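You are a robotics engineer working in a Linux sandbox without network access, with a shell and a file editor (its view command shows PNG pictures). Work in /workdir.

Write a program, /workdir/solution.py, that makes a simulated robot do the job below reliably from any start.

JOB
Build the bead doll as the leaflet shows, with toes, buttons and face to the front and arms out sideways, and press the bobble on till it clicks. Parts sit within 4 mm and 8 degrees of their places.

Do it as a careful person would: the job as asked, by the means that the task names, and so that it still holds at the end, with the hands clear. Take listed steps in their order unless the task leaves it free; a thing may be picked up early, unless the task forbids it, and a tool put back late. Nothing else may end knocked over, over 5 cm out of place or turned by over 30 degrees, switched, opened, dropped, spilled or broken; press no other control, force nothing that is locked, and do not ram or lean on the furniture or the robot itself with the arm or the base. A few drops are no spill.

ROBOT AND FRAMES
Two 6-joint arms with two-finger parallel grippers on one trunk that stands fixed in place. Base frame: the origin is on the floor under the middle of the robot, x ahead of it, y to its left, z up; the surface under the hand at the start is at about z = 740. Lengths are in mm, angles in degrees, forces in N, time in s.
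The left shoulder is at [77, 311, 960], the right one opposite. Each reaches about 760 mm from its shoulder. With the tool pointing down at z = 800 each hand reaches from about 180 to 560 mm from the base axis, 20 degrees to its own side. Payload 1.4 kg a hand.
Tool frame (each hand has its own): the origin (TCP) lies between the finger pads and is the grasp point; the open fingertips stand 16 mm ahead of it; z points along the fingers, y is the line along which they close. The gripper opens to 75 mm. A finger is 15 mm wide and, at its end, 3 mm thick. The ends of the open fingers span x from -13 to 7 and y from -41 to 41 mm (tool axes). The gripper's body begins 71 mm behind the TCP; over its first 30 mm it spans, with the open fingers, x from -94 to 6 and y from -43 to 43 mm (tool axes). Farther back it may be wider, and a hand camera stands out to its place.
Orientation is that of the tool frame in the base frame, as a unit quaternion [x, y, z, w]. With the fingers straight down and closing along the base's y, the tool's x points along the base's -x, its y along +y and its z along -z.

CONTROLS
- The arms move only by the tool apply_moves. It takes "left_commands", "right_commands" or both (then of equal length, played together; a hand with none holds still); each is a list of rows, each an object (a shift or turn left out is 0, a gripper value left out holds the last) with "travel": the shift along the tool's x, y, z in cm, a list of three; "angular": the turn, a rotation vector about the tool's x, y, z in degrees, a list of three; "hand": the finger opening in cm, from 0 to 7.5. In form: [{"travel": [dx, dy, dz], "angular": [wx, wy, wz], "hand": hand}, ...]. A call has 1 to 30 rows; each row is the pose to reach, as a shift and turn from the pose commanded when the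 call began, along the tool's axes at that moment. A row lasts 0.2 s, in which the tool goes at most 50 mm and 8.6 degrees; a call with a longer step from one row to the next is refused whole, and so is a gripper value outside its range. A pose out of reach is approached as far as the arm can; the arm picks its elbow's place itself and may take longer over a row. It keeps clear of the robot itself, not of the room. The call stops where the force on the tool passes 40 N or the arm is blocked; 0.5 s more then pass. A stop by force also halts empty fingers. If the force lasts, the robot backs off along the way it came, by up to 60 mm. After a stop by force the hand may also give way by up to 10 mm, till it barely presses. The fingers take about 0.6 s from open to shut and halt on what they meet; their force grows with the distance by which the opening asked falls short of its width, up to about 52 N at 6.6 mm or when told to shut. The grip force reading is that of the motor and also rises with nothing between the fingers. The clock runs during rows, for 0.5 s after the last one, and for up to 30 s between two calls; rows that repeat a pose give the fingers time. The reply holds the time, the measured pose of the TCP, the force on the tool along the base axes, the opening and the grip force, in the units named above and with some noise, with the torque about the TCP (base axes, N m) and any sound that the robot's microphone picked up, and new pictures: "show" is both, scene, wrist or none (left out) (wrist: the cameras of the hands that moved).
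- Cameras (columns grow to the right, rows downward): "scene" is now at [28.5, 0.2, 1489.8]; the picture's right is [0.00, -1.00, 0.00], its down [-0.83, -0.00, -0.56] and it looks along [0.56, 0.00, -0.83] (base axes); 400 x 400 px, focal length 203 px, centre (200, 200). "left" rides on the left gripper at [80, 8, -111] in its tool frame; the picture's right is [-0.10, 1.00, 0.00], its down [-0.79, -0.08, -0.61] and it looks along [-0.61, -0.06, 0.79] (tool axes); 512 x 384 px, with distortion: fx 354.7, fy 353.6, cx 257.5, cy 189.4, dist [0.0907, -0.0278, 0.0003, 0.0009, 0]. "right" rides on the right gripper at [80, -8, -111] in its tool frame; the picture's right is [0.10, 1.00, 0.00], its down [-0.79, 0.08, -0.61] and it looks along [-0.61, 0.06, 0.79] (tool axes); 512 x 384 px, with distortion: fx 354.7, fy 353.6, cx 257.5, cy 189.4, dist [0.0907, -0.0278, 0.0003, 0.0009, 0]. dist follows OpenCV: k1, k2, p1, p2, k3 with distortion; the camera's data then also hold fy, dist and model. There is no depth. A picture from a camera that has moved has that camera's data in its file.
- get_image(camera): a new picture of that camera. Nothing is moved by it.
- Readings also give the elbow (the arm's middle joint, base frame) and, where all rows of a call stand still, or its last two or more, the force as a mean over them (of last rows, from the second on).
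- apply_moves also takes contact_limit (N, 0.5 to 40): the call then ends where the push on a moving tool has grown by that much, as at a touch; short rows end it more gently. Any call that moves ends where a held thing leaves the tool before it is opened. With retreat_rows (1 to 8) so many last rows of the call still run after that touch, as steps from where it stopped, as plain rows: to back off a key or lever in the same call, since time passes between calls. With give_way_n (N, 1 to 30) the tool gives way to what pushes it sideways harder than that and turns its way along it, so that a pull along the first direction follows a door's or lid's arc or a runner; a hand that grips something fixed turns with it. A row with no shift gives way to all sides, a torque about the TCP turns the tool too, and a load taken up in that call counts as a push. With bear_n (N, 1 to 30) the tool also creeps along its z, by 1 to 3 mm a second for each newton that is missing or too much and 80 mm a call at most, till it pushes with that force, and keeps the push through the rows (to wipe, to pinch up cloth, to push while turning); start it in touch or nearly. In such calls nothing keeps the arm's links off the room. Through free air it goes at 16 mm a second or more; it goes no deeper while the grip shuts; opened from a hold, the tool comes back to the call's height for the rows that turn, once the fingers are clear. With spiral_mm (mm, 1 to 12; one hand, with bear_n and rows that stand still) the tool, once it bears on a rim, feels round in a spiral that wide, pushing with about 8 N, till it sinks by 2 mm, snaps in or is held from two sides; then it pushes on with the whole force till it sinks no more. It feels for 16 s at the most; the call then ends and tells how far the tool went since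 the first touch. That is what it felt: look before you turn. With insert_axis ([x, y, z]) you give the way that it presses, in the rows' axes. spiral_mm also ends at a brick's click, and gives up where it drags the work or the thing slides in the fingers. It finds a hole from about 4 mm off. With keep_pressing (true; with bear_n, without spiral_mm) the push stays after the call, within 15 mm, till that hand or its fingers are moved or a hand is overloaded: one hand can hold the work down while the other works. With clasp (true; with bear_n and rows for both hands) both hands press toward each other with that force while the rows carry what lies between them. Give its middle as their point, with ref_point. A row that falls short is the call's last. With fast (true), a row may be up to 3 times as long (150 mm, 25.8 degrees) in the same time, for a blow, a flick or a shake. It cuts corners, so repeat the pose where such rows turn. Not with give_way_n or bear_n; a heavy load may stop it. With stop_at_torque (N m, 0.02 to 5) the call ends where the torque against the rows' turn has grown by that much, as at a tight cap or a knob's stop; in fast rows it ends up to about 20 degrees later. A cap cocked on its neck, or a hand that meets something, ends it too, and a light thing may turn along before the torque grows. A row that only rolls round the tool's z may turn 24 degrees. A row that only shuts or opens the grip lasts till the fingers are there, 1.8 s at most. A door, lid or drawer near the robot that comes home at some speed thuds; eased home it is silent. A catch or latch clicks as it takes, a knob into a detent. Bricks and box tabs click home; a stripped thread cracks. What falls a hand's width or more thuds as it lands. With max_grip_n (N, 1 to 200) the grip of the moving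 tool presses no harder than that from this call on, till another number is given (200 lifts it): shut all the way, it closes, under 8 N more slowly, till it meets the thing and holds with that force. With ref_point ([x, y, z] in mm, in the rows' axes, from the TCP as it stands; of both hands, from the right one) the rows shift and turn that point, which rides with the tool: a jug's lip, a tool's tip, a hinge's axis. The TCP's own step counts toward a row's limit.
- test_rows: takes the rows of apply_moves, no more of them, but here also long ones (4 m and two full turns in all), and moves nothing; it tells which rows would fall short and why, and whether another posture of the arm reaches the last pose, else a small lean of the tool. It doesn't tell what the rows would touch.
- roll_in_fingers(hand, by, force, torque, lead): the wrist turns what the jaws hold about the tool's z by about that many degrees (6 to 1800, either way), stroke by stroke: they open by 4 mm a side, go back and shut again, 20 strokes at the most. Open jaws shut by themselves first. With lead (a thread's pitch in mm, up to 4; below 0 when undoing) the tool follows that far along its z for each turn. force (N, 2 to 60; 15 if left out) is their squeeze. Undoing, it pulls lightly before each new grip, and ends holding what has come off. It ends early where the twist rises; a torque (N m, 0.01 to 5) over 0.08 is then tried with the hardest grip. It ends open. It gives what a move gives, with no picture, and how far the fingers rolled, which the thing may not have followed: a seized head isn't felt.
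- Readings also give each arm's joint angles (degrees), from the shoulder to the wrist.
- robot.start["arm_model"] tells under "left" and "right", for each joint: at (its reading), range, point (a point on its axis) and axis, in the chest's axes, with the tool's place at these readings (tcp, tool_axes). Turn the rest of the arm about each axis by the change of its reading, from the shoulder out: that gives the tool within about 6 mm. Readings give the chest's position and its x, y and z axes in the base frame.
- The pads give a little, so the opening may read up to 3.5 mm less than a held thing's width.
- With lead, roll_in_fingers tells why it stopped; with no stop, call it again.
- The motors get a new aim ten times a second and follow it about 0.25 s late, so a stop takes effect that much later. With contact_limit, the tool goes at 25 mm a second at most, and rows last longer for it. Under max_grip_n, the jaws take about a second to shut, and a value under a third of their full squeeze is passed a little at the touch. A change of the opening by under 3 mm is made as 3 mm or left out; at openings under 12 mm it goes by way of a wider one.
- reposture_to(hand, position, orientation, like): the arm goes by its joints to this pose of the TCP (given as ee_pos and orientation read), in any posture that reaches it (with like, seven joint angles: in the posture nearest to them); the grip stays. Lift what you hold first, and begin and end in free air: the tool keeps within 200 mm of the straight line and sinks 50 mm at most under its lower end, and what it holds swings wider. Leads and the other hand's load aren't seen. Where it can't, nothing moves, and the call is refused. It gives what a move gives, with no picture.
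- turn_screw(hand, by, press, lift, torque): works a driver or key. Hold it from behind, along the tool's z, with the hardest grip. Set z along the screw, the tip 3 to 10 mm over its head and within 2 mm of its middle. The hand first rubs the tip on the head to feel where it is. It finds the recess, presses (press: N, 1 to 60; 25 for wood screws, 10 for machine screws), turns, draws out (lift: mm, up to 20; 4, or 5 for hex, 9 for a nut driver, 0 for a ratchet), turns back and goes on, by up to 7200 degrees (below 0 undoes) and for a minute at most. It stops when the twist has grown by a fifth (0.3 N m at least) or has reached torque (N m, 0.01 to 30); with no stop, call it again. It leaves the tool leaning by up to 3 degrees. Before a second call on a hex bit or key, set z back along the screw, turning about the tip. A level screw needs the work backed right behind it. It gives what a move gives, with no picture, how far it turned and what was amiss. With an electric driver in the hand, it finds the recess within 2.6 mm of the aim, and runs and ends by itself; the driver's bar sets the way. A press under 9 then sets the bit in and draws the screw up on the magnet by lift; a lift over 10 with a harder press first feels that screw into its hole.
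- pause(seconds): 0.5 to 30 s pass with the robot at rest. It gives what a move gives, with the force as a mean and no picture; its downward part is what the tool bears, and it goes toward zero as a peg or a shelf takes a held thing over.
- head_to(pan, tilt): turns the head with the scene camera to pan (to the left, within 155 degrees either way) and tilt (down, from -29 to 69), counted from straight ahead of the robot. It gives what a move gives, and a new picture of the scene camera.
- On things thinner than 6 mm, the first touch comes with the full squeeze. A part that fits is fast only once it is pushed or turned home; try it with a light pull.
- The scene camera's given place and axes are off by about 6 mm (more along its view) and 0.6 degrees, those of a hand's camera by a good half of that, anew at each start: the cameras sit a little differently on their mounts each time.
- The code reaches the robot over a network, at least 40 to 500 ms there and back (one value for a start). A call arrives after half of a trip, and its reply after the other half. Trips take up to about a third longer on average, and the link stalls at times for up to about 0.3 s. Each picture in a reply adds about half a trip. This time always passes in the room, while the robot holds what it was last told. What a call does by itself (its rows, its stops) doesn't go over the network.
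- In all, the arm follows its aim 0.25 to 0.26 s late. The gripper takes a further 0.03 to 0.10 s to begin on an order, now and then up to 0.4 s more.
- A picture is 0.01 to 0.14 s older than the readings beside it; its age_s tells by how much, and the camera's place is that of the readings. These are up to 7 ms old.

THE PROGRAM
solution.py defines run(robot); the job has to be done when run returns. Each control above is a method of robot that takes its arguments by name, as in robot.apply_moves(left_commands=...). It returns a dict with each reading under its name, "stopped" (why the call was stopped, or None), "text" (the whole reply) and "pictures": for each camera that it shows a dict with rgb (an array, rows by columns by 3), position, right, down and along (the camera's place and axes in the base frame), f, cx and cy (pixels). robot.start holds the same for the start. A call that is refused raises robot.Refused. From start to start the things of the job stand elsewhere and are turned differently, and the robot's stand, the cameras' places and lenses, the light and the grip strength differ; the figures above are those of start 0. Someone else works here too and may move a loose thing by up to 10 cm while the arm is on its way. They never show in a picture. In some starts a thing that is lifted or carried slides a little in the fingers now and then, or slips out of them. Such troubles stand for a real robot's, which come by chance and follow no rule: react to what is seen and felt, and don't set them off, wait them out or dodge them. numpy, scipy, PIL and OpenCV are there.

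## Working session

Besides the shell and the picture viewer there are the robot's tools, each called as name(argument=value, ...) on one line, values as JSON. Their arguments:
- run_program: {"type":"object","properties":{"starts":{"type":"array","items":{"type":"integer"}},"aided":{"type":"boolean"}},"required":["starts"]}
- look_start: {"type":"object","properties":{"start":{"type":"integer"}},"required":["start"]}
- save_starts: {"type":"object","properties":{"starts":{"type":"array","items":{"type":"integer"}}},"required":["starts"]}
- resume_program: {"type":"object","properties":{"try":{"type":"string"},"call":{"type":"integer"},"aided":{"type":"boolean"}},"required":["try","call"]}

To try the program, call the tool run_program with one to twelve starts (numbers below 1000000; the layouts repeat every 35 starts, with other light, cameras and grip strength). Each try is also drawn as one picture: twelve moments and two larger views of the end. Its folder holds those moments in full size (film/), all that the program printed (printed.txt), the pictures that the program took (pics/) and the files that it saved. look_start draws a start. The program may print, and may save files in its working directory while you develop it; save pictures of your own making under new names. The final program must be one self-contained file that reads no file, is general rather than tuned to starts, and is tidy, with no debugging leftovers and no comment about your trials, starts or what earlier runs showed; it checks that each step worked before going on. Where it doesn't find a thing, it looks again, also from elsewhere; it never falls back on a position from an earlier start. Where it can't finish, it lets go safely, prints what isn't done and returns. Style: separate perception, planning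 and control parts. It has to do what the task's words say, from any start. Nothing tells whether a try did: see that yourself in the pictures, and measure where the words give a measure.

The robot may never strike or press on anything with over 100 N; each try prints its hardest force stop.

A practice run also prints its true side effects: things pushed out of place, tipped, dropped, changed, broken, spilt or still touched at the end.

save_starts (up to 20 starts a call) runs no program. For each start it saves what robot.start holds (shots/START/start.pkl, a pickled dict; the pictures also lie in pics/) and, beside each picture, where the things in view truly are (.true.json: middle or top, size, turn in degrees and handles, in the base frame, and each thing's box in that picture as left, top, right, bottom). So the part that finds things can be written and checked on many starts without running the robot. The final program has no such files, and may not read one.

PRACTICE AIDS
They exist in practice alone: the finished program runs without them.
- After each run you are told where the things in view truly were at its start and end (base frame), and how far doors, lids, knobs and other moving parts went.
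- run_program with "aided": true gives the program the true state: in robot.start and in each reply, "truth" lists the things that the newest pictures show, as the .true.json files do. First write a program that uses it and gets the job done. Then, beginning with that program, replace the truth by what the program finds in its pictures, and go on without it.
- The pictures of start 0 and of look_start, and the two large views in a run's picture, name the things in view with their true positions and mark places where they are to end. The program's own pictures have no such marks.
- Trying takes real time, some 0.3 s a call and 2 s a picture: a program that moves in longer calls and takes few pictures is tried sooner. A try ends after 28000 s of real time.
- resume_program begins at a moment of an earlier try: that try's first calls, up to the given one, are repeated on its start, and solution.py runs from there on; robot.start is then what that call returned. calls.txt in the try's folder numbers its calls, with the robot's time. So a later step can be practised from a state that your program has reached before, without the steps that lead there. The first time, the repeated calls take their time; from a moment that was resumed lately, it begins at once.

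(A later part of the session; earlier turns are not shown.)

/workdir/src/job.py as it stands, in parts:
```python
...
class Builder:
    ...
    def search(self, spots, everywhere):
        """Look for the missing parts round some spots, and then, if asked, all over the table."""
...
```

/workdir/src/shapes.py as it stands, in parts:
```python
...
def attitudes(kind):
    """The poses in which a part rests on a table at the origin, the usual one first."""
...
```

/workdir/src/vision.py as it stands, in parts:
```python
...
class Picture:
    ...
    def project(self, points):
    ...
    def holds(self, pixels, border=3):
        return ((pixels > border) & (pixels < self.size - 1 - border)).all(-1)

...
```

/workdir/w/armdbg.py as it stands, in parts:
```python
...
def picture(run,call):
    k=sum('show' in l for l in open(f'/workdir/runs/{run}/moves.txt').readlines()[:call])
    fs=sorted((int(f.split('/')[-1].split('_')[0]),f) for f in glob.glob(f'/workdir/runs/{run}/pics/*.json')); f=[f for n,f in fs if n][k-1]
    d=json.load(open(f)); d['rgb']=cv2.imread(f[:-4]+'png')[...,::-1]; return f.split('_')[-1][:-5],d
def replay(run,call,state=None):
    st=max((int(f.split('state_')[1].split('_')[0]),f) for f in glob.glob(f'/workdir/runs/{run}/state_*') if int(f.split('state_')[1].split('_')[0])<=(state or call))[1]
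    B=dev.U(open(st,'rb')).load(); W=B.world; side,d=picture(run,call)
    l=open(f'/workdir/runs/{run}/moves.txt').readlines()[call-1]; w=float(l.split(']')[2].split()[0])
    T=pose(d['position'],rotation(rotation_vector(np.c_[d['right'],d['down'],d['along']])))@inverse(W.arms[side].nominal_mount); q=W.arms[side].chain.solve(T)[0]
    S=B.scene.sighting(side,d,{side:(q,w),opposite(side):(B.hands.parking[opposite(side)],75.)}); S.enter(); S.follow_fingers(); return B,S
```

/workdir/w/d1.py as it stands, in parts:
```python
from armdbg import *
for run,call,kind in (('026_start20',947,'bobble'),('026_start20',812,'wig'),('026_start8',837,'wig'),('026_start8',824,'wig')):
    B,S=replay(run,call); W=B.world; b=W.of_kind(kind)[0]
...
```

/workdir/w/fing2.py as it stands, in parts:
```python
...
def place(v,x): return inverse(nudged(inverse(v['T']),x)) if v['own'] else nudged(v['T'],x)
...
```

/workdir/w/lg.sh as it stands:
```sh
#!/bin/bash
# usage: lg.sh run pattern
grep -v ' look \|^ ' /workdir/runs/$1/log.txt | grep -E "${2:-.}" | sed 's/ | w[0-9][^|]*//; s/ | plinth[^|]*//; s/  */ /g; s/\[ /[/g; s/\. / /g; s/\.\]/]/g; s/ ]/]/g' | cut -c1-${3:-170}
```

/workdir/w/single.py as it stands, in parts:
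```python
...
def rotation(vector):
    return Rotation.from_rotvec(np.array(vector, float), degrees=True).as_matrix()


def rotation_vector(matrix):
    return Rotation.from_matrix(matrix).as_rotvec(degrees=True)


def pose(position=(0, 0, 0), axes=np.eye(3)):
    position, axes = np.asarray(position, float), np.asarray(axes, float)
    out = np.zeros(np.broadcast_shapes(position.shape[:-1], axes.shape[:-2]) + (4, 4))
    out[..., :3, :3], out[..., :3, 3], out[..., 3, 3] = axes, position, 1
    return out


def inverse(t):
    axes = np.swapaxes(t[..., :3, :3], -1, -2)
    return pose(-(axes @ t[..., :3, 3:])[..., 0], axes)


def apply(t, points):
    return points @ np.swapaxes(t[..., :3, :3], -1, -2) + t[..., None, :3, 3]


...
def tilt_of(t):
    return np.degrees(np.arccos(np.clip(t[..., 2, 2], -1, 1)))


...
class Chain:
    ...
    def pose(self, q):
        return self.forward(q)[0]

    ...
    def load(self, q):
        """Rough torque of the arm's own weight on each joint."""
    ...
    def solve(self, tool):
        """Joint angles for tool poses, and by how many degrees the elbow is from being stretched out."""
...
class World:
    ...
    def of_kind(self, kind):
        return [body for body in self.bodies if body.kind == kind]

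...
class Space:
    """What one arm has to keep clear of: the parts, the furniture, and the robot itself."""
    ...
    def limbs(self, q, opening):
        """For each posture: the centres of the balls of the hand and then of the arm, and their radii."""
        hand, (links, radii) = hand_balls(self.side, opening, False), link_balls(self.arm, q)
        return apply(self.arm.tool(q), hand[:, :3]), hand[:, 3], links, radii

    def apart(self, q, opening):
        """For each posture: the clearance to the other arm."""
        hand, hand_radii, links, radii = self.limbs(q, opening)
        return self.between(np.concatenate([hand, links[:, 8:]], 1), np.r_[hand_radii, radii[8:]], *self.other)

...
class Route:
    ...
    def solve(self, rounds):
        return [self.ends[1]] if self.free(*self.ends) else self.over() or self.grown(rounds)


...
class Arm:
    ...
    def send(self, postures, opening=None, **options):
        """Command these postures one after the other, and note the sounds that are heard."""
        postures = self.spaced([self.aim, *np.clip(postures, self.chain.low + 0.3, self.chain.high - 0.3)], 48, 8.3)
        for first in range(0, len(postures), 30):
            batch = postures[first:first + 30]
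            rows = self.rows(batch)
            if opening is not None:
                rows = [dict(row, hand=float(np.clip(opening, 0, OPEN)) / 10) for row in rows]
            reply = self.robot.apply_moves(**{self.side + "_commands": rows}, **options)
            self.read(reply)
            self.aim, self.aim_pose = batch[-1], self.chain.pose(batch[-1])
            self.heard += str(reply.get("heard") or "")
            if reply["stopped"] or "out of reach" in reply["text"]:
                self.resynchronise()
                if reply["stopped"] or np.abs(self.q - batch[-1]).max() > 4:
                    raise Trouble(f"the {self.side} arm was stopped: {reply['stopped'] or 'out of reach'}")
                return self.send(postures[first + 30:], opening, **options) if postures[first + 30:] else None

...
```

```bash
cd /workdir; cat src/vision.py | grep -v '^$'; tail -3 runs/027_start28/printed.txt | cut -c1-300; bash w/lg.sh 027_start28 'checked' 150
```

```text
from shapes import *
import cv2
from functools import cached_property
# ---- begin
# ======================================================================================
# Perception, part 1: fitting shapes to a picture. Poses here are in the camera's frame.
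# ======================================================================================
CONTRAST = np.array([[0.3, 0.3, 0.3], [1, -1, 0], [0.5, 0.5, -1]], np.float32).T
def table_colour(rgb):
    """Samples of the bare table top in a picture: the white balance for all paints."""
    samples = cv2.blur(rgb.astype(np.float32), (5, 5))[::6, ::6].reshape(-1, 3) + 1
    red, blue = np.log(samples[:, 0] / samples[:, 1]), np.log(samples[:, 2] / samples[:, 1])
    return samples[(red > 0.08) & (red < 0.42) & (blue < -0.15) & (blue > -0.55) & (samples[:, 1] > 55)]
def log_colour(colour):
    """How magenta, how warm and how bright a colour is. Shade is warm from the table, which is taken out."""
    colour = np.maximum(colour, 0) + np.float32(0.03)
    red, green, blue = np.moveaxis(np.log(colour), -1, 0)
    bright = np.log(colour.mean(-1))
    return np.stack([(red + blue) / 2 - green, (red - blue) / 2 + 0.14 * bright, bright], -1)
def likeness(colour, paint):
    """How well a colour suits a paint. In deep shade colours are less sure."""
    magenta, warm, bright = ((colour[..., k] - paint[..., k]) / paint[..., k + 3] for k in range(3))
    gloom = 1 + 0.9 * np.maximum(-1.3 - colour[..., 2], 0)
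    return np.exp(-0.25 * ((magenta ** 2 + warm ** 2) / gloom ** 2 + np.maximum(bright, -0.6 * bright / gloom) ** 2))
def sample(image, pixels):
    flat = np.asarray(pixels, np.float32).reshape(-1, pixels.shape[-2], 2)
    values = cv2.remap(image, flat, None, cv2.INTER_LINEAR, borderMode=cv2.BORDER_REPLICATE)
    return values.reshape(pixels.shape[:-1] + image.shape[2:])
class Picture:
    def __init__(self, data, white):
        self.rgb = data["rgb"]
        self.image = cv2.GaussianBlur(self.rgb.astype(np.float32), (0, 0), 0.6) / np.float32(white)
        self.focal = np.array([data["f"], data.get("fy", data["f"])])
        self.centre = np.array([data["cx"], data["cy"]])
        self.distortion = np.array(data.get("dist", np.zeros(5)), float)
        self.size = np.array(self.rgb.shape[1::-1])
        self.paint_maps = {}
    @cached_property
    def colours(self):
        return log_colour(cv2.GaussianBlur(self.image, (0, 0), 0.7))
    def paint_map(self, name):
        """How surely each pixel shows that paint rather than the table or a rival, from 0 to 255."""
        if name not in self.paint_maps:
            own = likeness(self.colours, np.float32(PAINTS[name]))
            rival = 1.5 * likeness(self.colours, np.float32(PAINTS[RIVALS[name]])) if name in RIVALS else 0
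            self.paint_maps[name] = np.uint8(np.minimum(319 * own / (own + self.bare + rival + 0.18), 255))
        return self.paint_maps[name]
    @cached_property
    def bare(self):
        return likeness(self.colours, PAINT_TABLE[-1])
    def project(self, points):
        depth = np.maximum(points[..., 2], 1)
        x, y = points[..., 0] / depth, points[..., 1] / depth
        r = np.minimum(x * x + y * y, 1.6)
        k1, k2, p1, p2, _ = self.distortion
        gain = 1 + k1 * r + k2 * r * r
        return np.stack([x * gain + 2 * p1 * x * y + p2 * (r + 2 * x * x),
                         y * gain + p1 * (r + 2 * y * y) + 2 * p2 * x * y], -1) * self.focal + self.centre
    def rays(self, pixels):
        matrix = np.array([[self.focal[0], 0, self.centre[0]], [0, self.focal[1], self.centre[1]], [0, 0, 1]])
        flat = cv2.undistortPoints(np.asarray(pixels, float).reshape(-1, 1, 2), matrix, self.distortion)[:, 0]
        return unit(np.c_[flat, np.ones(len(flat))])
    def holds(self, pixels, border=3):
        return ((pixels > border) & (pixels < self.size - 1 - border)).all(-1)
    def flow(self, place, points):
        """Pixel motion of a shape's points for each of the six parts of a step of its pose."""
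        seen = apply(place, points)
        lens = np.zeros((len(points), 2, 3))
        lens[:, 0, 0] = lens[:, 1, 1] = 1
        lens[:, :, 2] = -seen[:, :2] / seen[:, 2:]
        lens = lens @ place[:3, :3] * (self.focal[0] / seen[:, 2, None, None])
        return np.concatenate([lens, -np.radians(lens @ skew(points))], -1)
def cast(shapes, rays):
    """For each ray: the distance to the first solid, the number of its shape, and its paint."""
    nearest, owner, paint = np.full(len(rays), np.inf), np.full(len(rays), -1), np.full(len(rays), -1)
    middle = unit(rays.sum(0))
    spread = np.arccos(np.clip((rays @ middle).min(), -1, 1))
    for number, (place, solids) in enumerate(shapes):
        origin, local, towards = -place[:3, 3] @ place[:3, :3], rays @ place[:3, :3], middle @ place[:3, :3]
        for solid in solids:
            offset = solid.centre - origin
            distance = np.sqrt(offset @ offset)
            if distance > solid.radius and (np.arccos(min(1.0, offset @ towards / distance))
                                            > spread + np.arcsin(solid.radius / distance)):
                continue
            found = solid.hit(origin, local)
            closer = found < nearest
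            nearest[closer], owner[closer], paint[closer] = found[closer], number, solid.paint
    return nearest, owner, paint
class Outline:
    """Points on the visible edges of a shape, with the outward normal and the paint of each."""
    def __init__(self, picture, place, solids, others=()):
        rows = [np.zeros((0, 7))]
        for number, solid in enumerate(solids):
            seen = apply(place, solid.corners)
            pixels = picture.project(seen)
            if seen[:, 2].min() < 15 or not picture.holds(pixels, -150).any() or PAINT_NAMES[solid.paint] == "hollow":
                continue
            a = cv2.convexHull((seen[:, :2] / seen[:, 2:]).astype(np.float32) * 350, returnPoints=False).ravel()
            b = np.roll(a, -1)
            side = pixels[b] - pixels[a]
            length = np.linalg.norm(side, axis=1) + 1e-9
            along = np.r_[0, np.cumsum(length)]
            if along[-1] < 9:
                continue
            count = int(np.clip(along[-1] / 3, 6, 200))
            at = (np.arange(count) + 0.5) * along[-1] / count
            i = np.searchsorted(along, at) - 1
            share = (at - along[i]) / length[i]
            share = (share * seen[a[i], 2] / (share * seen[a[i], 2] + (1 - share) * seen[b[i], 2]))[:, None]
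            rows.append(np.c_[solid.corners[a[i]] * (1 - share) + solid.corners[b[i]] * share,
                              side[i, 1] / length[i], -side[i, 0] / length[i],
                              np.full(count, solid.paint), np.full(count, number)])
        rows = np.vstack(rows)
        seen = apply(place, rows[:, :3])
        pixels = picture.project(seen)
        keep = picture.holds(pixels)
        if keep.any():
            rays = picture.rays(pixels[keep] + np.array([-0.6, 0.5, 2.0])[:, None, None] * rows[keep, 3:5])
            found, owner, paint = (v.reshape(3, -1) for v in cast([(place, solids), *others], rays))
            distance, own = np.linalg.norm(seen[keep], axis=1), rows[keep, 5]
            keep[keep] = ((owner[0] == 0) & (paint[0] == own) & (paint[1] != own) & (np.abs(found[0] - distance) < 12)
                          & (found[1] > distance - 4) & ((owner[2] == 0) | (found[2] > distance - 4)))
        self.points, self.normals, self.pixels = rows[keep, :3], rows[keep, 3:5], pixels[keep]
        self.paints, self.solids = rows[keep, 5:].astype(int).T
    def __len__(self):
        return len(self.points)
    def best_shift(self, picture, spread):
        """The shift in the picture, with the given covariance, that lays the outline best on its paints."""
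        reach = np.minimum(3.5 * np.sqrt(np.diag(spread)), 90)
        pitch = max(1.0, reach.max() / 20)
        shifts = np.stack(np.meshgrid(*[np.arange(-(r // pitch), r // pitch + 1) * pitch for r in reach]), -1)
        shifts = shifts.reshape(-1, 2)
        score, thin = np.zeros(len(shifts)), slice(None, None, len(self) // 150 + 1)
        pixels, normals, paints = self.pixels[thin], self.normals[thin] * (1 + pitch / 2), self.paints[thin]
        for paint in set(paints):
            mine, paint_map = paints == paint, picture.paint_map(PAINT_NAMES[paint])
            for sign in (-1, 1):
                score -= sign / 255 * sample(paint_map, shifts[:, None] + (pixels + sign * normals)[mine]).sum(1)
        far = (shifts @ np.linalg.inv(spread + np.eye(2)) * shifts).sum(1)
        return shifts[np.argmax(score / len(pixels) - 0.006 * far)]
    def edges(self, picture, reach):
        """The edge in the picture next to each point, sought along its normal, and how far it is trusted."""
        steps = np.arange(-2 * reach - 5, 2 * reach + 6) / 2
        line = self.pixels[:, None] + steps[:, None] * self.normals[:, None]
        tangent = (self.normals[:, ::-1] * [1, -1])[:, None]
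        profile = sum(sample(picture.image, line + k * tangent) for k in (-1, 0, 1)) / 3
        steps = steps[5:-5]
        def around(*offsets):
            return sum(profile[:, 5 + k:5 + k + len(steps)] for k in offsets) / len(offsets)
        strength = np.linalg.norm((around(1, 2) - around(-1, -2)) @ CONTRAST, axis=-1)
        inner, outer = (likeness(log_colour(around(3 * s, 4 * s)), PAINT_TABLE[self.paints, None]) for s in (-1, 1))
        peak = np.zeros(strength.shape, bool)
        peak[:, 1:-1] = (strength[:, 1:-1] >= strength[:, :-2]) & (strength[:, 1:-1] > strength[:, 2:])
        score = (peak * np.sqrt(strength) * (inner + 0.03) / (inner + outer + 0.06) * (inner + 0.15)
                 * np.exp(-0.5 * (steps / reach) ** 2))
        i, k = np.arange(len(self)), np.clip(score.argmax(1), 1, len(steps) - 2)
        before, top, after = strength[i, k - 1], strength[i, k], strength[i, k + 1]
        offset = steps[k] + 0.25 * np.clip((before - after) / np.minimum(before - 2 * top + after, -1e-6), -1, 1)
        trust = (score[i, k] > 0) * top ** 2 / (top ** 2 + 0.06 ** 2) * np.clip(inner[i, k] * 4, 0, 1)
        return self.pixels + offset[:, None] * self.normals, trust
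class Fit:
    """A shape fitted to a picture, from an expected pose and the covariance of a step from it."""
    def __init__(self, picture, expected, spread, solids, others=()):
        self.place, self.quality, self.count = expected, 0.0, 0
        outline = Outline(picture, expected, solids, others)
        if len(outline) < 8:
            return
        flow = picture.flow(expected, outline.points.mean(0)[None])[0]
        drift = flow @ spread @ flow.T
        step = np.zeros(6)
        if np.trace(drift) > 2:
            step = spread @ flow.T @ np.linalg.solve(drift + np.eye(2), outline.best_shift(picture, drift))
        for reach in (5, 3, 2):
            self.place = nudged(expected, step)
            outline = Outline(picture, self.place, solids, others)
            if len(outline) < 8:
                return
            targets, trust = outline.edges(picture, reach)
            for _ in range(3):
                miss = ((targets - picture.project(apply(self.place, outline.points))) * outline.normals).sum(1)
                slope = np.einsum("ni,nij->nj", outline.normals, picture.flow(self.place, outline.points))
                weight = trust / (1 + (miss / (0.3 * reach)) ** 2) / (0.45 * reach) ** 2
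                self.weigh(slope, miss, weight)
                step = spread @ np.linalg.solve(self.information @ spread + np.eye(6), self.pull + self.information @ step)
                self.linearised, self.place = self.place, nudged(expected, step)
        self.outline, self.count = outline, len(outline)
        self.agreement = trust * (np.abs(miss) < 1.2)
        self.quality = float(self.agreement.mean())
    def weigh(self, slope, miss, weight):
        """Normal equations of the step, allowing for edges that all lie a little too far in or out."""
        common = weight @ slope
        share = 1 / (weight.sum() + 0.35 ** -2)
        self.information = slope.T @ (slope * weight[:, None]) - share * np.outer(common, common)
        self.pull = (weight * miss) @ slope - share * common * (weight @ miss)
undone []
[774] checked arm est [505.1 59.4 891.2] y-40.1 t1.3 | true [503.8 71.1 891.4] y-14 t5
[958] checked head est [482.9 74.1 915] y-39.0 t0.1 | true [484 85 915] y-39 t0
[1066] checked wig est [483.7 74.4 920.9] y-39.9 t0.4 | true [485 85 921] y-40 t0
[1118] checked shoe est [472.2 84.7 756.3] y-39.6 t1.1 | true [472 94.4 756] y-39 t0
[1118] checked bodice est [484.3 74 871] y-35.3 t0.6 | true [485 85 870] y-35 t0
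[1118] checked arm est [462.6 89.3 891] y142.4 t3.9 | true [464.6 98.7 891.4] y141 t5
[1118] checked shoe est [495.6 65.8 756.2] y-38.5 t0.9 | true [495.8 76.5 756] y-38 t0
[1118] checked arm est [506.2 58.3 890.8] y-38.2 t2.7 | true [505.8 70.2 891.4] y-15 t4
[1120] checked wig est [483.6 74.1 920.9] y-40.2 t0.3 | true [485 85 920] y-40 t0
[1120] checked hat est [484.3 74.9 954.8] y49.4 t0.3 | true [485 85 954] y-62 t0
[1120] checked head est [483.7 74.1 915] y-39.7 t0.4 | true [484 85 914] y-39 t0
[1182] checked bobble est [484.7 74.7 972.5] y20.2 t0.1 | true [485 85 972] y167 t0
[1184] checked shoe est [472.4 84.5 756.3] y-39.8 t1.0 | true [472 94.4 756] y-39 t0
[1184] checked bodice est [484.8 73.8 870.9] y-35.3 t0.5 | true [485 85 870] y-36 t0
[1184] checked arm est [463.3 89.3 890.9] y142.9 t3.9 | true [464.6 99.7 891.4] y141 t5
[1184] checked shoe est [495.8 65.6 756.2] y-38.6 t1.0 | true [495.8 76.5 756] y-38 t0
[1184] checked arm est [506.9 58.2 890.7] y-38.4 t2.7 | true [505.8 70.3 891.4] y-16 t4
[1186] checked wig est [484.2 74 920.8] y-40.2 t0.4 | true [485 85 920] y-40 t0
[1186] checked hat est [484.8 74.7 954.7] y49.2 t0.0 | true [485 85 954] y-63 t0
[1186] checked bobble est [484.7 74.6 972.4] y20.3 t0.1 | true [485 85 972] y167 t0
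[1186] checked head est [484.3 74.1 914.9] y-39.6 t0.5 | true [485 85 914] y-39 t0
```

```bash
cd /workdir; ls runs/027_start28 | tr '\n' ' '; ls runs/027_start28/pics | head -8; python - <<'E'
import cv2,numpy as np,glob
def z(run,a,b): return [cv2.imread(f) for f in sorted(glob.glob(f'/workdir/runs/027_start{run}/z/*.png')) if a<=int(f[-8:-4])<=b]
ims=z(28,760,774)[-4:]+z(3,741,761)[:5]+z(7,581,611)[:4]+z(16,746,777)[:5]
while len(ims)%6: ims.append(ims[0]*0)
cv2.imwrite('w/a.png',np.vstack([np.hstack(ims[i:i+6]) for i in range(0,len(ims),6)]))
import sys; sys.path.insert(0,'src')
from shapes import *
np.set_printoptions(precision=2,suppress=True)
for a in attitudes('arm'): print(a[2], tilt_of(a))
E
```

```text
calls.txt film film.png log.txt moves.txt pics printed.txt solution.py state_1066_hat.pkl state_1116_bobble.pkl state_1182_None.pkl state_315_stocking.pkl state_34_shoe.pkl state_458_skirt.pkl state_512_flounce.pkl state_568_sash.pkl state_621_bodice.pkl state_684_arm.pkl state_774_arm.pkl state_829_ruff.pkl state_881_head.pkl state_958_wig.pkl twitch.txt z 000_left.json
000_left.png
000_right.json
000_right.png
000_scene.json
000_scene.png
008_left.json
008_left.png
[ 0.   0.   1.  51.4] 0.0
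[-0.42 -0.9  -0.11 10.34] 96.22169864503368
[-0.42  0.9  -0.11 10.34] 96.2216986450337
[0.7  0.54 0.47 6.06] 62.04815403337449
[ 0.7  -0.54  0.47  6.06] 62.04815403337449
```

View /workdir/w/a.png

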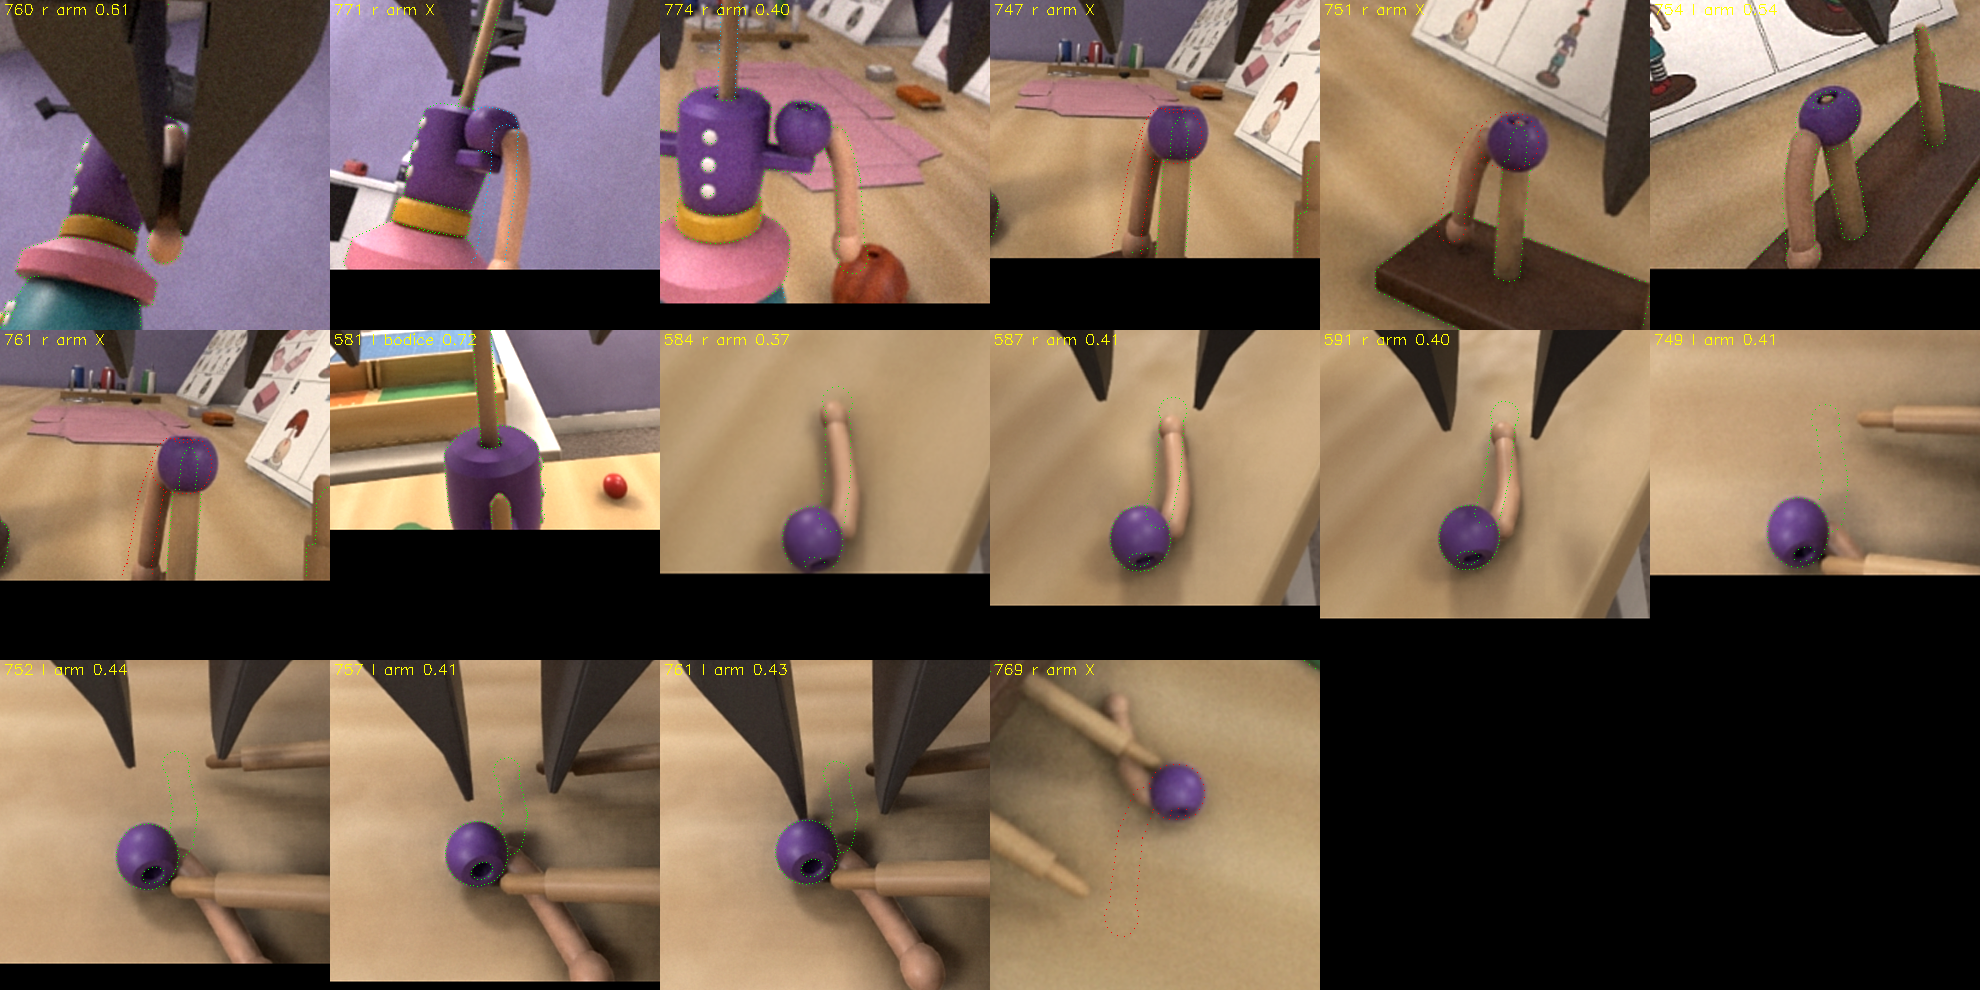

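```bash
cd /workdir; ls w/*.py | tr '\n' ' '; head -c 600 runs/027_start14/calls.txt; echo; export OMP_NUM_THREADS=1 OPENBLAS_NUM_THREADS=1; cat > w/t1.py <<'E'
import sys; sys.path.insert(0,'/workdir/w')
from armdbg import *
ims=[]
for run,c in (('027_start33',259),('027_start16',953),('027_start33',272)):
    B,S=replay(run,c); im=S.picture.rgb[...,::-1].copy()
    for a,b in (((159,-420,856),(159,420,856)),((100,400,856),(159,400,856)),((100,-400,856),(159,-400,856))):
        P=apply(S.view,np.linspace(a,b,200)); P=P[P[:,2]>10]
        for p in S.picture.project(P):
            if S.picture.holds(p): cv2.circle(im,tuple(np.int32(p)),1,(0,255,0))
    ims.append(im)
cv2.imwrite('w/a.png',np.hstack(ims))
# hanging tilt
B=dev.U(open('/workdir/runs/027_start28/state_1182_None.pkl','rb')).load()
for b in B.world.of_kind('arm'): print('up in arm frame',np.degrees(b.place[2,:2]))
# clearances
import re
for run in ('027_start14','027_start23','027_start28','027_start33','026_start20','026_start1','027_start3','027_start9'):
    L=open(f'/workdir/runs/{run}/moves.txt').readlines()
    ks=[i+1 for i,l in enumerate(L) if 'out of reach' in l]
    print(run,[(k,L[k-1].split()[2][0],re.search(r"\(row \d+: ([^)]*)",L[k-1]).group(1)[-48:].replace('degrees','')) for k in ks[:6]],len(ks))
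E
python w/t1.py
```

```text
w/armdbg.py w/armdbg2.py w/armlay.py w/base.py w/body.py w/body2.py w/boot.py w/build.py w/cand.py w/col.py w/crops.py w/crops2.py w/d1.py w/d2.py w/dev.py w/drag.py w/drag2.py w/ds.py w/ed.py w/fake.py w/fing.py w/fing2.py w/kerr.py w/kerr2.py w/kin.py w/lay.py w/lay2.py w/maps.py w/plan.py w/plan2.py w/q.py w/shape.py w/sheet.py w/single.py w/sol_survey.py w/st.py w/survey.py w/tr.py w/truth.py w/vis.py w/votes.py w/xarm.py w/zoom.py w/zs.py 1 0.8 s reposture_to
2 1.7 s reposture_to
3 3.6 s apply_moves
4 6.9 s apply_moves
5 11.0 s apply_moves
6 11.8 s apply_moves
7 14.0 s apply_moves
8 14.8 s apply_moves
9 17.8 s apply_moves
10 18.6 s apply_moves
11 21.0 s apply_moves
12 21.9 s apply_moves
13 24.4 s apply_moves
14 25.3 s apply_moves
15 27.6 s apply_moves
16 28.5 s apply_moves
17 31.4 s apply_moves
18 32.3 s apply_moves
19 34.5 s apply_moves
20 35.4 s apply_moves
21 37.4 s apply_moves
22 38.2 s apply_moves
23 42.6 s apply_moves
24 46.5 s apply_moves
25 47.3 s apply_moves
26 50.1 s apply_moves
27 51.0 s apply_moves
28 53.4 s apply_m
up in arm frame [-3.8 -0.6]
up in arm frame [-2.7  0.4]
027_start14 [(78, 'r', ' the other arm; short by 26.0 mm and 5.0 '), (80, 'l', 't the other arm; short by 4.0 mm and 0.0 '), (82, 'l', 't the other arm; short by 4.0 mm and 0.0 '), (84, 'l', 't the other arm; short by 8.0 mm and 0.0 '), (86, 'l', ' the other arm; short by 10.0 mm and 0.0 '), (89, 'l', 't the other arm; short by 6.0 mm and 0.0 ')] 15
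027_start23 [(111, 'r', ' the other arm; short by 19.0 mm and 6.0 '), (116, 'r', ' the other arm; short by 17.0 mm and 5.0 '), (121, 'r', ' the other arm; short by 15.0 mm and 5.0 ')] 3
027_start28 [(60, 'l', 't the other arm; short by 7.0 mm and 1.0 '), (62, 'l', ' the other arm; short by 11.0 mm and 1.0 '), (64, 'l', ' the other arm; short by 15.0 mm and 2.0 '), (66, 'l', ' the other arm; short by 18.0 mm and 3.0 '), (68, 'l', ' the other arm; short by 19.0 mm and 3.0 '), (70, 'l', ' the other arm; short by 20.0 mm and 4.0 ')] 57
027_start33 [(36, 'l', "e robot's body; short by 12.0 mm and 0.0 "), (139, 'r', "he robot's body; short by 8.0 mm and 1.0 "), (141, 'r', "e robot's body; short by 15.0 mm and 1.0 "), (143, 'r', "e robot's body; short by 18.0 mm and 2.0 "), (145, 'r', "e robot's body; short by 21.0 mm and 2.0 "), (147, 'r', "e robot's body; short by 28.0 mm and 3.0 ")] 7
026_start20 [(166, 'l', ' the other arm; short by 10.0 mm and 2.0 '), (171, 'l', 't the other arm; short by 4.0 mm and 1.0 ')] 2
026_start1 [(145, 'l', 't the other arm; short by 3.0 mm and 0.0 '), (161, 'l', 't the other arm; short by 3.0 mm and 0.0 '), (172, 'l', 't the other arm; short by 3.0 mm and 0.0 '), (181, 'l', 't the other arm; short by 4.0 mm and 0.0 '), (194, 'l', 't the other arm; short by 6.0 mm and 1.0 '), (204, 'l', 't the other arm; short by 6.0 mm and 1.0 ')] 8
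027_start3 [] 0
027_start9 [] 0
```

View /workdir/w/a.png

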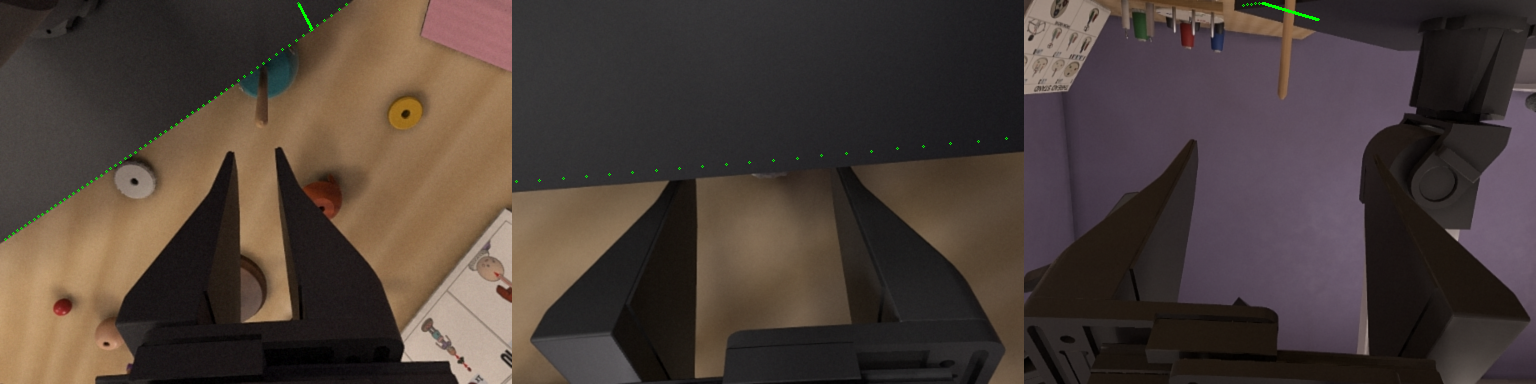

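```bash
cd /workdir; export OMP_NUM_THREADS=1 OPENBLAS_NUM_THREADS=1; cat > w/t2.py <<'E'
import sys; sys.path.insert(0,'/workdir/w')
from armdbg import *
import re
rows=[]
for run in sorted(os.path.basename(r) for r in glob.glob('/workdir/runs/02[67]_*')) if (os:=__import__('os')) else 0:
    L=open(f'/workdir/runs/{run}/moves.txt').readlines()
    shows=[i+1 for i,l in enumerate(L) if 'show' in l]
    fs=[f for n,f in sorted((int(f.split('/')[-1].split('_')[0]),f) for f in glob.glob(f'/workdir/runs/{run}/pics/*.json')) if n]
    st=sorted(glob.glob(f'/workdir/runs/{run}/state_*'))[0]; B=dev.U(open(st,'rb')).load(); W=B.world
    for k in range(len(shows)-1):
        if shows[k+1]==shows[k]+1 and k+1<len(fs):
            qs={}
            for c,f in ((shows[k],fs[k]),(shows[k+1],fs[k+1])):
                d=json.load(open(f)); side=f.split('_')[-1][:-5]
                T=pose(d['position'],rotation(rotation_vector(np.c_[d['right'],d['down'],d['along']])))@inverse(W.arms[side].nominal_mount)
                qs[side]=(W.arms[side].chain.solve(T)[0],float(L[c-1].split(']')[2].split()[0]))
            if len(qs)<2: continue
            for s,(q,w) in qs.items(): W.arms[s].q=q; W.arms[s].opening=w; W.arms[s].values[:]=0
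            sp=Space(W,'left'); hand,hr,links,lr=sp.limbs(qs['left'][0][None],qs['left'][1])
            P=np.concatenate([hand,links[:,8:]],1)[0]; r=np.r_[hr,lr[8:]]
            D=cdist(P,sp.other[0])-r[:,None]-sp.other[1]; i,j=np.unravel_index(D.argmin(),D.shape)
            bad=sum('other arm' in l for l in L[shows[k]-4:shows[k]+12])
            rows.append((D.min(),bad,run,shows[k],i,j,len(hr),qs,L[shows[k]].split()[2]))
rows.sort(key=lambda r:r[0])
for r in rows:
    if r[1] or r[0]<52: print(f'{r[0]:.0f}',*r[1:7],'watcher',r[8])
print(np.percentile([r[0] for r in rows],[5,25,50,75,95]),len(rows))
pickle.dump(rows,open('/workdir/w/apart.pkl','wb'))
E
python w/t2.py | head -70
```

```text
12 0 026_start20 852 27 18 19 watcher right
15 1 026_start8 188 27 18 19 watcher right
19 0 026_start20 348 17 17 19 watcher right
21 0 026_start20 614 17 5 19 watcher left
22 0 026_start8 996 17 18 19 watcher left
24 1 026_start1 188 23 18 19 watcher right
25 1 026_start1 239 23 18 19 watcher right
25 0 026_start8 1041 17 1 19 watcher left
25 1 026_start1 155 23 18 19 watcher right
25 0 026_start20 511 17 34 19 watcher left
25 1 026_start1 199 23 18 19 watcher right
25 1 026_start1 177 23 18 19 watcher right
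25 0 026_start1 1497 17 14 19 watcher right
25 1 026_start1 167 23 18 19 watcher right
26 1 026_start1 138 23 18 19 watcher right
26 0 026_start1 894 17 14 19 watcher right
26 0 026_start1 1130 17 13 19 watcher right
26 0 026_start8 368 17 17 19 watcher right
26 0 026_start8 94 13 16 19 watcher left
26 0 026_start1 1542 17 14 19 watcher right
27 0 026_start20 664 15 12 19 watcher right
27 0 026_start1 1557 17 14 19 watcher right
27 0 026_start1 1528 17 14 19 watcher right
27 0 026_start1 531 15 18 19 watcher right
28 0 026_start1 687 17 14 19 watcher right
28 0 026_start1 1512 17 14 19 watcher right
28 0 026_start8 740 15 12 19 watcher right
28 0 026_start8 631 13 18 19 watcher left
29 0 026_start1 1574 17 14 19 watcher right
29 0 026_start1 338 14 18 19 watcher left
30 0 026_start1 1274 17 18 19 watcher right
30 0 026_start1 1354 17 14 19 watcher right
30 0 026_start1 62 17 13 19 watcher right
31 0 026_start1 1319 17 14 19 watcher right
31 0 026_start1 463 17 35 19 watcher left
31 0 026_start1 1336 17 14 19 watcher right
32 0 026_start1 1304 17 14 19 watcher right
32 0 026_start20 909 11 16 19 watcher left
32 0 026_start1 1290 17 14 19 watcher right
32 0 026_start1 840 11 18 19 watcher left
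33 0 026_start1 742 13 18 19 watcher left
33 0 026_start8 252 18 18 19 watcher left
33 0 026_start8 694 15 12 19 watcher right
33 0 026_start1 403 17 17 19 watcher right
33 6 027_start28 135 22 18 19 watcher right
34 0 026_start1 1427 17 14 19 watcher right
34 0 026_start20 774 15 14 19 watcher right
34 0 026_start20 453 11 16 19 watcher left
35 7 027_start28 84 22 18 19 watcher right
35 0 026_start1 1379 17 14 19 watcher right
35 0 026_start1 1406 17 14 19 watcher right
36 0 026_start20 399 15 12 19 watcher right
36 0 026_start20 983 11 16 19 watcher left
36 0 026_start1 1392 17 14 19 watcher right
37 0 026_start1 1446 17 14 19 watcher right
37 0 027_start28 647 27 18 19 watcher right
38 0 026_start20 106 11 16 19 watcher left
38 0 026_start20 717 11 16 19 watcher left
39 0 026_start1 948 18 18 19 watcher left
39 0 026_start1 621 18 18 19 watcher left
40 0 026_start1 1467 15 12 19 watcher right
40 0 026_start20 293 17 17 19 watcher right
40 0 026_start8 943 13 18 19 watcher left
41 0 027_start28 540 17 14 19 watcher right
41 0 026_start20 183 11 16 19 watcher left
42 0 027_start3 337 27 18 19 watcher right
43 0 027_start28 859 17 13 19 watcher right
44 0 026_start8 484 28 18 19 watcher right
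45 0 027_start28 596 15 12 19 watcher right
45 0 027_start25 294 24 18 19 watcher right
```

```bash
cd /workdir; export OMP_NUM_THREADS=1 OPENBLAS_NUM_THREADS=1; cat > w/t3.py <<'E'
import sys; sys.path.insert(0,'/workdir/w')
from armdbg import *
rows=pickle.load(open('w/apart.pkl','rb'))
B=dev.U(open('/workdir/runs/027_start28/state_34_shoe.pkl','rb')).load(); W=B.world
out=[]
for r in rows:
    qs=r[7]
    for s,(q,w) in qs.items(): W.arms[s].q=q; W.arms[s].opening=w; W.arms[s].values[:]=0
    sp=Space(W,'left'); hand,hr,links,lr=sp.limbs(qs['left'][0][None],qs['left'][1])
    P=np.concatenate([hand,links[:,8:]],1)[0]; rr=np.r_[hr,lr[8:]]
    D=cdist(P,sp.other[0])-rr[:,None]-sp.other[1]
    out.append((round(min(D[19:,:19].min(),D[:19,19:].min())),round(D[:19,:19].min()),round(D[19:,19:].min()),r[1],r[2],r[3],int(r[4]),int(r[5])))
out.sort()
for o in out:
    if o[3] or (o[0]<62 and o[4][:3]=='027'): print(o)
print(np.percentile([r[0] for r in rows if r[2][:3]=='027'],[5,25,50,75,95]))
E
python w/t3.py; sed -n '60,80p' runs/027_start14/moves.txt | cut -c1-100; cat w/plan.py | head -30
```

```text
(15, 35, 73, 1, '026_start8', 188, 27, 18)
(24, 39, 75, 1, '026_start1', 188, 23, 18)
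(25, 37, 72, 1, '026_start1', 239, 23, 18)
(25, 39, 75, 1, '026_start1', 155, 23, 18)
(25, 39, 75, 1, '026_start1', 199, 23, 18)
(25, 40, 76, 1, '026_start1', 177, 23, 18)
(26, 39, 75, 1, '026_start1', 167, 23, 18)
(26, 39, 76, 1, '026_start1', 138, 23, 18)
(33, 67, 76, 6, '027_start28', 135, 22, 18)
(35, 66, 76, 7, '027_start28', 84, 22, 18)
(37, 39, 122, 0, '027_start28', 647, 27, 18)
(42, 63, 101, 0, '027_start3', 337, 27, 18)
(45, 47, 116, 0, '027_start28', 346, 27, 17)
(45, 58, 109, 0, '027_start28', 433, 24, 18)
(45, 61, 126, 0, '027_start25', 294, 24, 18)
(46, 82, 126, 0, '027_start28', 930, 27, 18)
(48, 50, 133, 0, '027_start28', 1150, 27, 18)
(50, 47, 125, 0, '027_start25', 61, 11, 16)
(51, 45, 142, 0, '027_start28', 596, 15, 12)
(51, 83, 138, 0, '027_start3', 111, 27, 18)
(53, 54, 120, 0, '027_start16', 173, 28, 18)
(53, 55, 134, 0, '027_start3', 458, 27, 18)
(55, 58, 122, 0, '027_start31', 272, 28, 18)
(55, 61, 107, 0, '027_start3', 277, 17, 34)
(55, 64, 146, 0, '027_start9', 709, 25, 18)
(55, 67, 131, 0, '027_start23', 293, 27, 17)
(56, 41, 144, 0, '027_start28', 540, 17, 14)
(56, 59, 85, 0, '027_start7', 784, 17, 32)
(57, 65, 122, 0, '027_start7', 262, 24, 18)
(57, 86, 124, 0, '027_start9', 133, 27, 18)
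(58, 53, 111, 0, '027_start14', 203, 18, 18)
(58, 56, 131, 0, '027_start3', 220, 17, 17)
(58, 59, 145, 0, '027_start3', 168, 28, 18)
(60, 43, 147, 0, '027_start28', 859, 17, 13)
(61, 52, 142, 0, '027_start9', 192, 11, 16)
[44.6 54.1 60.6 69.6 82.1]
60 apply_moves left 6 {} [501.1, 50.4, 853.5] [-1.1, 0.5, -0.7] 39.6 29.5 None {"left joints allow a
61 apply_moves left 3 {} [500.9, 50.9, 853.7] [0.2, 0.6, 0.0] 39.6 29.5 None {"left joints allow a t
62 apply_moves left 3 {} [498.9, 51.0, 852.5] [-1.8, 0.6, -0.7] 39.6 28.9 None {"left joints allow a
63 apply_moves left 6 {} [498.1, 50.8, 842.1] [0.4, -0.4, -0.2] 39.6 29.1 None {"left joints allow a
64 apply_moves left 3 {} [498.5, 51.3, 841.8] [0.5, 0.1, -0.7] 39.6 29.4 None {"left joints allow a 
65 apply_moves left 1 {'show': 'wrist'} [498.4, 51.2, 841.8] [1.5, -1.1, 0.5] 39.6 29.1 None {'left_
66 apply_moves right 1 {'show': 'wrist'} [344.5, 53.4, 863.0] [0.1, 0.1, -0.4] 74.9 0.1 None {'left_
67 apply_moves left 3 {} [498.5, 50.9, 841.9] [-1.7, 0.7, -0.7] 39.6 29.4 None {"left joints allow a
68 apply_moves left 3 {} [498.8, 51.1, 842.0] [-1.7, 1.3, 0.5] 39.6 29.1 None {"left joints allow a 
69 apply_moves left 3 {} [499.6, 50.9, 842.0] [0.2, 0.7, -0.2] 39.6 29.1 None {"left joints allow a 
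70 apply_moves left 4 {} [498.7, 51.3, 835.5] [0.1, 0.9, -0.7] 39.6 29.2 None {"left joints allow a 
71 apply_moves left 4 {} [500.1, 50.8, 841.4] [0.8, -0.1, -0.1] 39.6 29.2 None {"left joints allow a
72 apply_moves left 3 {} [500.0, 50.5, 840.3] [-1.1, -0.2, -0.2] 39.6 29.0 None {"left joints allow 
73 apply_moves left 4 {} [498.6, 50.8, 832.2] [-1.9, 0.4, -0.5] 39.6 29.3 None {"left joints allow a
74 apply_moves left 3 {} [499.3, 50.7, 833.8] [-0.6, 0.4, -0.3] 39.6 29.5 None {"left joints allow a
75 apply_moves left 3 {} [499.3, 50.9, 833.8] [1.5, -1.1, 0.0] 39.6 29.7 None {"left joints allow a 
76 apply_moves left 3 {} [499.5, 51.0, 831.2] [-0.8, 0.5, 0.3] 39.6 29.3 None {"left joints allow a 
77 apply_moves right 1 {'show': 'wrist'} [344.6, 53.4, 863.1] [0.5, 0.0, 0.8] 74.9 0.0 None {'left_m
78 apply_moves right 24 {} [353.4, 40.4, 887.8] [-0.3, -0.2, -1.3] 74.9 0.1 None {'right hand out of
79 reposture_to right 0 {'hand': 'right', 'position': [353.4, 40.4, 887.8], 'orientation': [-0.026, 
80 apply_moves left 6 {} [500.0, 51.1, 823.9] [-2.1, 0.8, 0.3] 39.6 29.6 None {'left hand out of rea
import sys; sys.path.insert(0,'/workdir/w')
from tr import *
from doll import *
import glob
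def setup(n):
    for f in glob.glob(f'/workdir/runs/025_start{n}/state_*'):
        import dev; B=dev.U(open(f,'rb')).load(); W=B.world
        for b in W.bodies: b.faced=True; b.misses=0
        return W,B.hands.parking
    runs=[r for r in glob.glob('/workdir/runs/01[23]_start*') if int(r.split('start')[1])%35==n]
    L=load(runs[0].split('/')[-1])[2] if runs else things(n)
    W=World(pickle.load(open(f'/workdir/shots/{n}/start.pkl','rb')))
    for t in L:
        k,T=true_pose(t)
        if k=='arm' and T is None:
            T=upright((*t['centre'][:2],TABLE+max(0,t['centre'][2]-748)),t['yaw']+70)@attitudes('arm')[1]
        if T is not None: b=W.add(k,T,spread_of(1,1,1,1)); b.faced=True; b.fallen=bool(tilt_of(T)>20)
    if not W.of_kind('rest'):
        a=[b for b in W.of_kind('arm') if not b.fallen][0]; W.add('rest',upright([*(a.place@pose((-26,0,0)))[:2,3],TABLE],yaw_of(a.place)),spread_of(1,1,1,1))
    park={o:W.arms[o].posture(pose([230,470*(1 if o=='left' else -1),1030],tool_axes(20*(1 if o=='left' else -1),10))[None])[0][0] for o in SIDES}
    for o in SIDES: W.move_arm(o,park[o],75)
    return W,park
def hp(T): return f"h{bearing(-T[:3,0]*np.cos(0)+0*T[:3,2]) if False else wrap(bearing(T[:3,1])-90):.0f}p{np.degrees(np.arctan2(-T[2,0],-T[2,2])):.0f}"
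```

```bash
cd /workdir; sed -n '35,37p;136,148p' runs/027_start33/moves.txt | cut -c1-75; grep -h "robot's body" runs/02*/moves.txt | cut -c1-60 | head -30;  bash w/lg.sh 027_start33 '' 170 | awk -F'[][]' '$2>=30 && $2<=152' | grep -v "aligned\|enter\|closed\|lifted"; sed -n '37p;148p' runs/027_start33/moves.txt | cut -c1-220
```

```text
35 apply_moves left 3 {} [231.6, 470.0, 1030.5] [0.4, -0.6, 0.2] 35.0 0.1 N
36 apply_moves left 19 {} [187.0, 61.7, 816.2] [-0.5, 0.3, 1.1] 35.0 0.1 No
37 reposture_to left 0 {'hand': 'left', 'position': [187.0, 61.7, 816.2], '
136 apply_moves right 5 {} [325.4, 214.6, 812.2] [0.8, 0.6, -0.9] 26.4 0.1 
137 apply_moves right 3 {} [324.9, 213.8, 811.2] [-0.3, 0.0, 0.2] 26.4 0.1 
138 apply_moves right 5 {} [318.9, 210.7, 812.9] [0.0, 0.5, 0.9] 26.4 0.0 N
139 apply_moves right 9 {} [318.7, 211.1, 813.4] [0.5, 2.8, -0.7] 26.4 0.0 
140 reposture_to right 0 {'hand': 'right', 'position': [318.7, 211.1, 813.4
141 apply_moves right 9 {} [318.8, 210.8, 812.9] [-0.3, -0.2, -0.9] 26.4 0.
142 reposture_to right 0 {'hand': 'right', 'position': [318.8, 210.8, 812.9
143 apply_moves right 9 {} [318.8, 210.8, 812.8] [0.9, -0.4, -1.0] 26.4 0.0
144 reposture_to right 0 {'hand': 'right', 'position': [318.8, 210.8, 812.8
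145 apply_moves right 9 {} [318.8, 210.8, 812.8] [-0.5, -0.7, 0.1] 26.4 0.0
146 reposture_to right 0 {'hand': 'right', 'position': [318.8, 210.8, 812.8
147 apply_moves right 10 {} [318.5, 211.0, 813.1] [0.7, -0.1, -0.3] 26.4 0.
148 reposture_to right 0 {'hand': 'right', 'position': [318.5, 211.0, 813.1
36 apply_moves left 19 {} [187.0, 61.7, 816.2] [-0.5, 0.3, 1
139 apply_moves right 9 {} [318.7, 211.1, 813.4] [0.5, 2.8, 
141 apply_moves right 9 {} [318.8, 210.8, 812.9] [-0.3, -0.2
143 apply_moves right 9 {} [318.8, 210.8, 812.8] [0.9, -0.4,
145 apply_moves right 9 {} [318.8, 210.8, 812.8] [-0.5, -0.7
147 apply_moves right 10 {} [318.5, 211.0, 813.1] [0.7, -0.1
162 apply_moves right 4 {} [201.7, 21.3, 783.4] [-1.2, -1.3,
[34] ===== shoe cpu 38 wall 219 pics 14 mem 266
[34] plan shoe est [196.1 71.4 740.1] y43.1 t0.0 | true [198.5 72.9 740] y43 t0 | left w20.4 h-37p-20>h-132p-20 cost 3.4 drop 0.0 to [369.9 163.3 756.1]
[37] trouble the left arm was stopped: out of reach
[37] plan shoe est [196.1 71.4 740.1] y43.1 t0.0 | true [198.5 72.9 740] y43 t0 | left w39.8 h43p-10>h-52p-10 cost 4.5 drop 0.0 to [369.9 163.3 756.1]
[48] before closing shoe est [196.2 71.5 740] y43.4 t0.0 | true [198.5 72.9 740] y43 t0
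[50] plan shoe est [196.3 71 739.9] y43.9 t0.5 | true [199.5 72.9 740] y43 t1| left w39.8 h43p-10>h-53p-11 cost 2.1 drop 0.0 to [369.9 163.3 756.1]
[54] plan shoe est [198.7 70.6 775.3] y44.1 t2.4 | true [201.4 71.8 774] y44 t2| left w39.8 h44p-10>h-52p-11 cost 2.5 drop 0.0 to [369.9 163.2 756.1]
[56] hover shoe est [371.5 161.8 846.7] y-52.1 t0.5 | true [374.6 162.7 845] y-53 t1
[78] lowered shoe est [368.8 163.6 758.1] y-53.6 t0.4 | true [371.7 163.6 758] y-54 t1
[84] released shoe est [369.2 162.9 757.3] y-54.0 t0.2 | true [371.7 163.6 756] y-54 t0
[84] plan shoe est [290.5 -74 740] y9.1 t0.0 | true [292.5 -72.6 740] y9 t0 | right w20.4 h79p45>h16p45 cost 3.1 drop 0.0 to [351.4 187.1 756.2]
[98] before closing shoe est [290.6 -73.8 740.1] y8.9 t0.1 | true [292.5 -72.6 740] y9 t0
[100] plan shoe est [291 -73.7 740.3] y9.0 t1.0 | true [293.5 -72.6 740] y9 t0| right w20.4 h79p45>h17p44 cost 2.4 drop 0.0 to [351.4 187.2 756.2]
[104] plan shoe est [292.2 -73.4 774.7] y8.5 t2.4 | true [294.5 -72.6 774] y9 t1| right w20.4 h79p45>h17p43 cost 2.9 drop 0.0 to [351.4 187.2 756.2]
[106] hover shoe est [346.7 183.4 841.4] y-53.1 t1.4 | true [349.5 184.8 840] y-52 t1
[134] lowered shoe est [351.2 186.6 757.1] y-54.0 t0.4 | true [353.5 187.8 759] y-52 t1
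[148] trouble the right arm was stopped: out of reach
[148] ===== stocking cpu 52 wall 487 pics 38 mem 267
[148] plan stocking est [205.5 4.9 740] y0.0 t0.1 | true [208 6 740] y43 t0 | right w18 h140p50>h46p50 cost 1.6 drop 0.0 to [369.1 163 771.1]
37 reposture_to left 0 {'hand': 'left', 'position': [187.0, 61.7, 816.2], 'orientation': [0.306, 0.936, 0.026, -0.173], 'like': [53.8, 35.9, 0.0, 103.2, 58.8, 80.9, 16.2]} [188.3, 59.4, 815.3] [-0.5, -0.2, -0.1] 35.0 0.1
148 reposture_to right 0 {'hand': 'right', 'position': [318.5, 211.0, 813.1], 'orientation': [-0.082, 0.923, 0.125, 0.354], 'like': [68.3, 51.8, 0.0, 75.5, 17.8, 118.8, 49.0]} [318.9, 210.7, 812.7] [0.3, -1.0, 0.1] 26.4 
```

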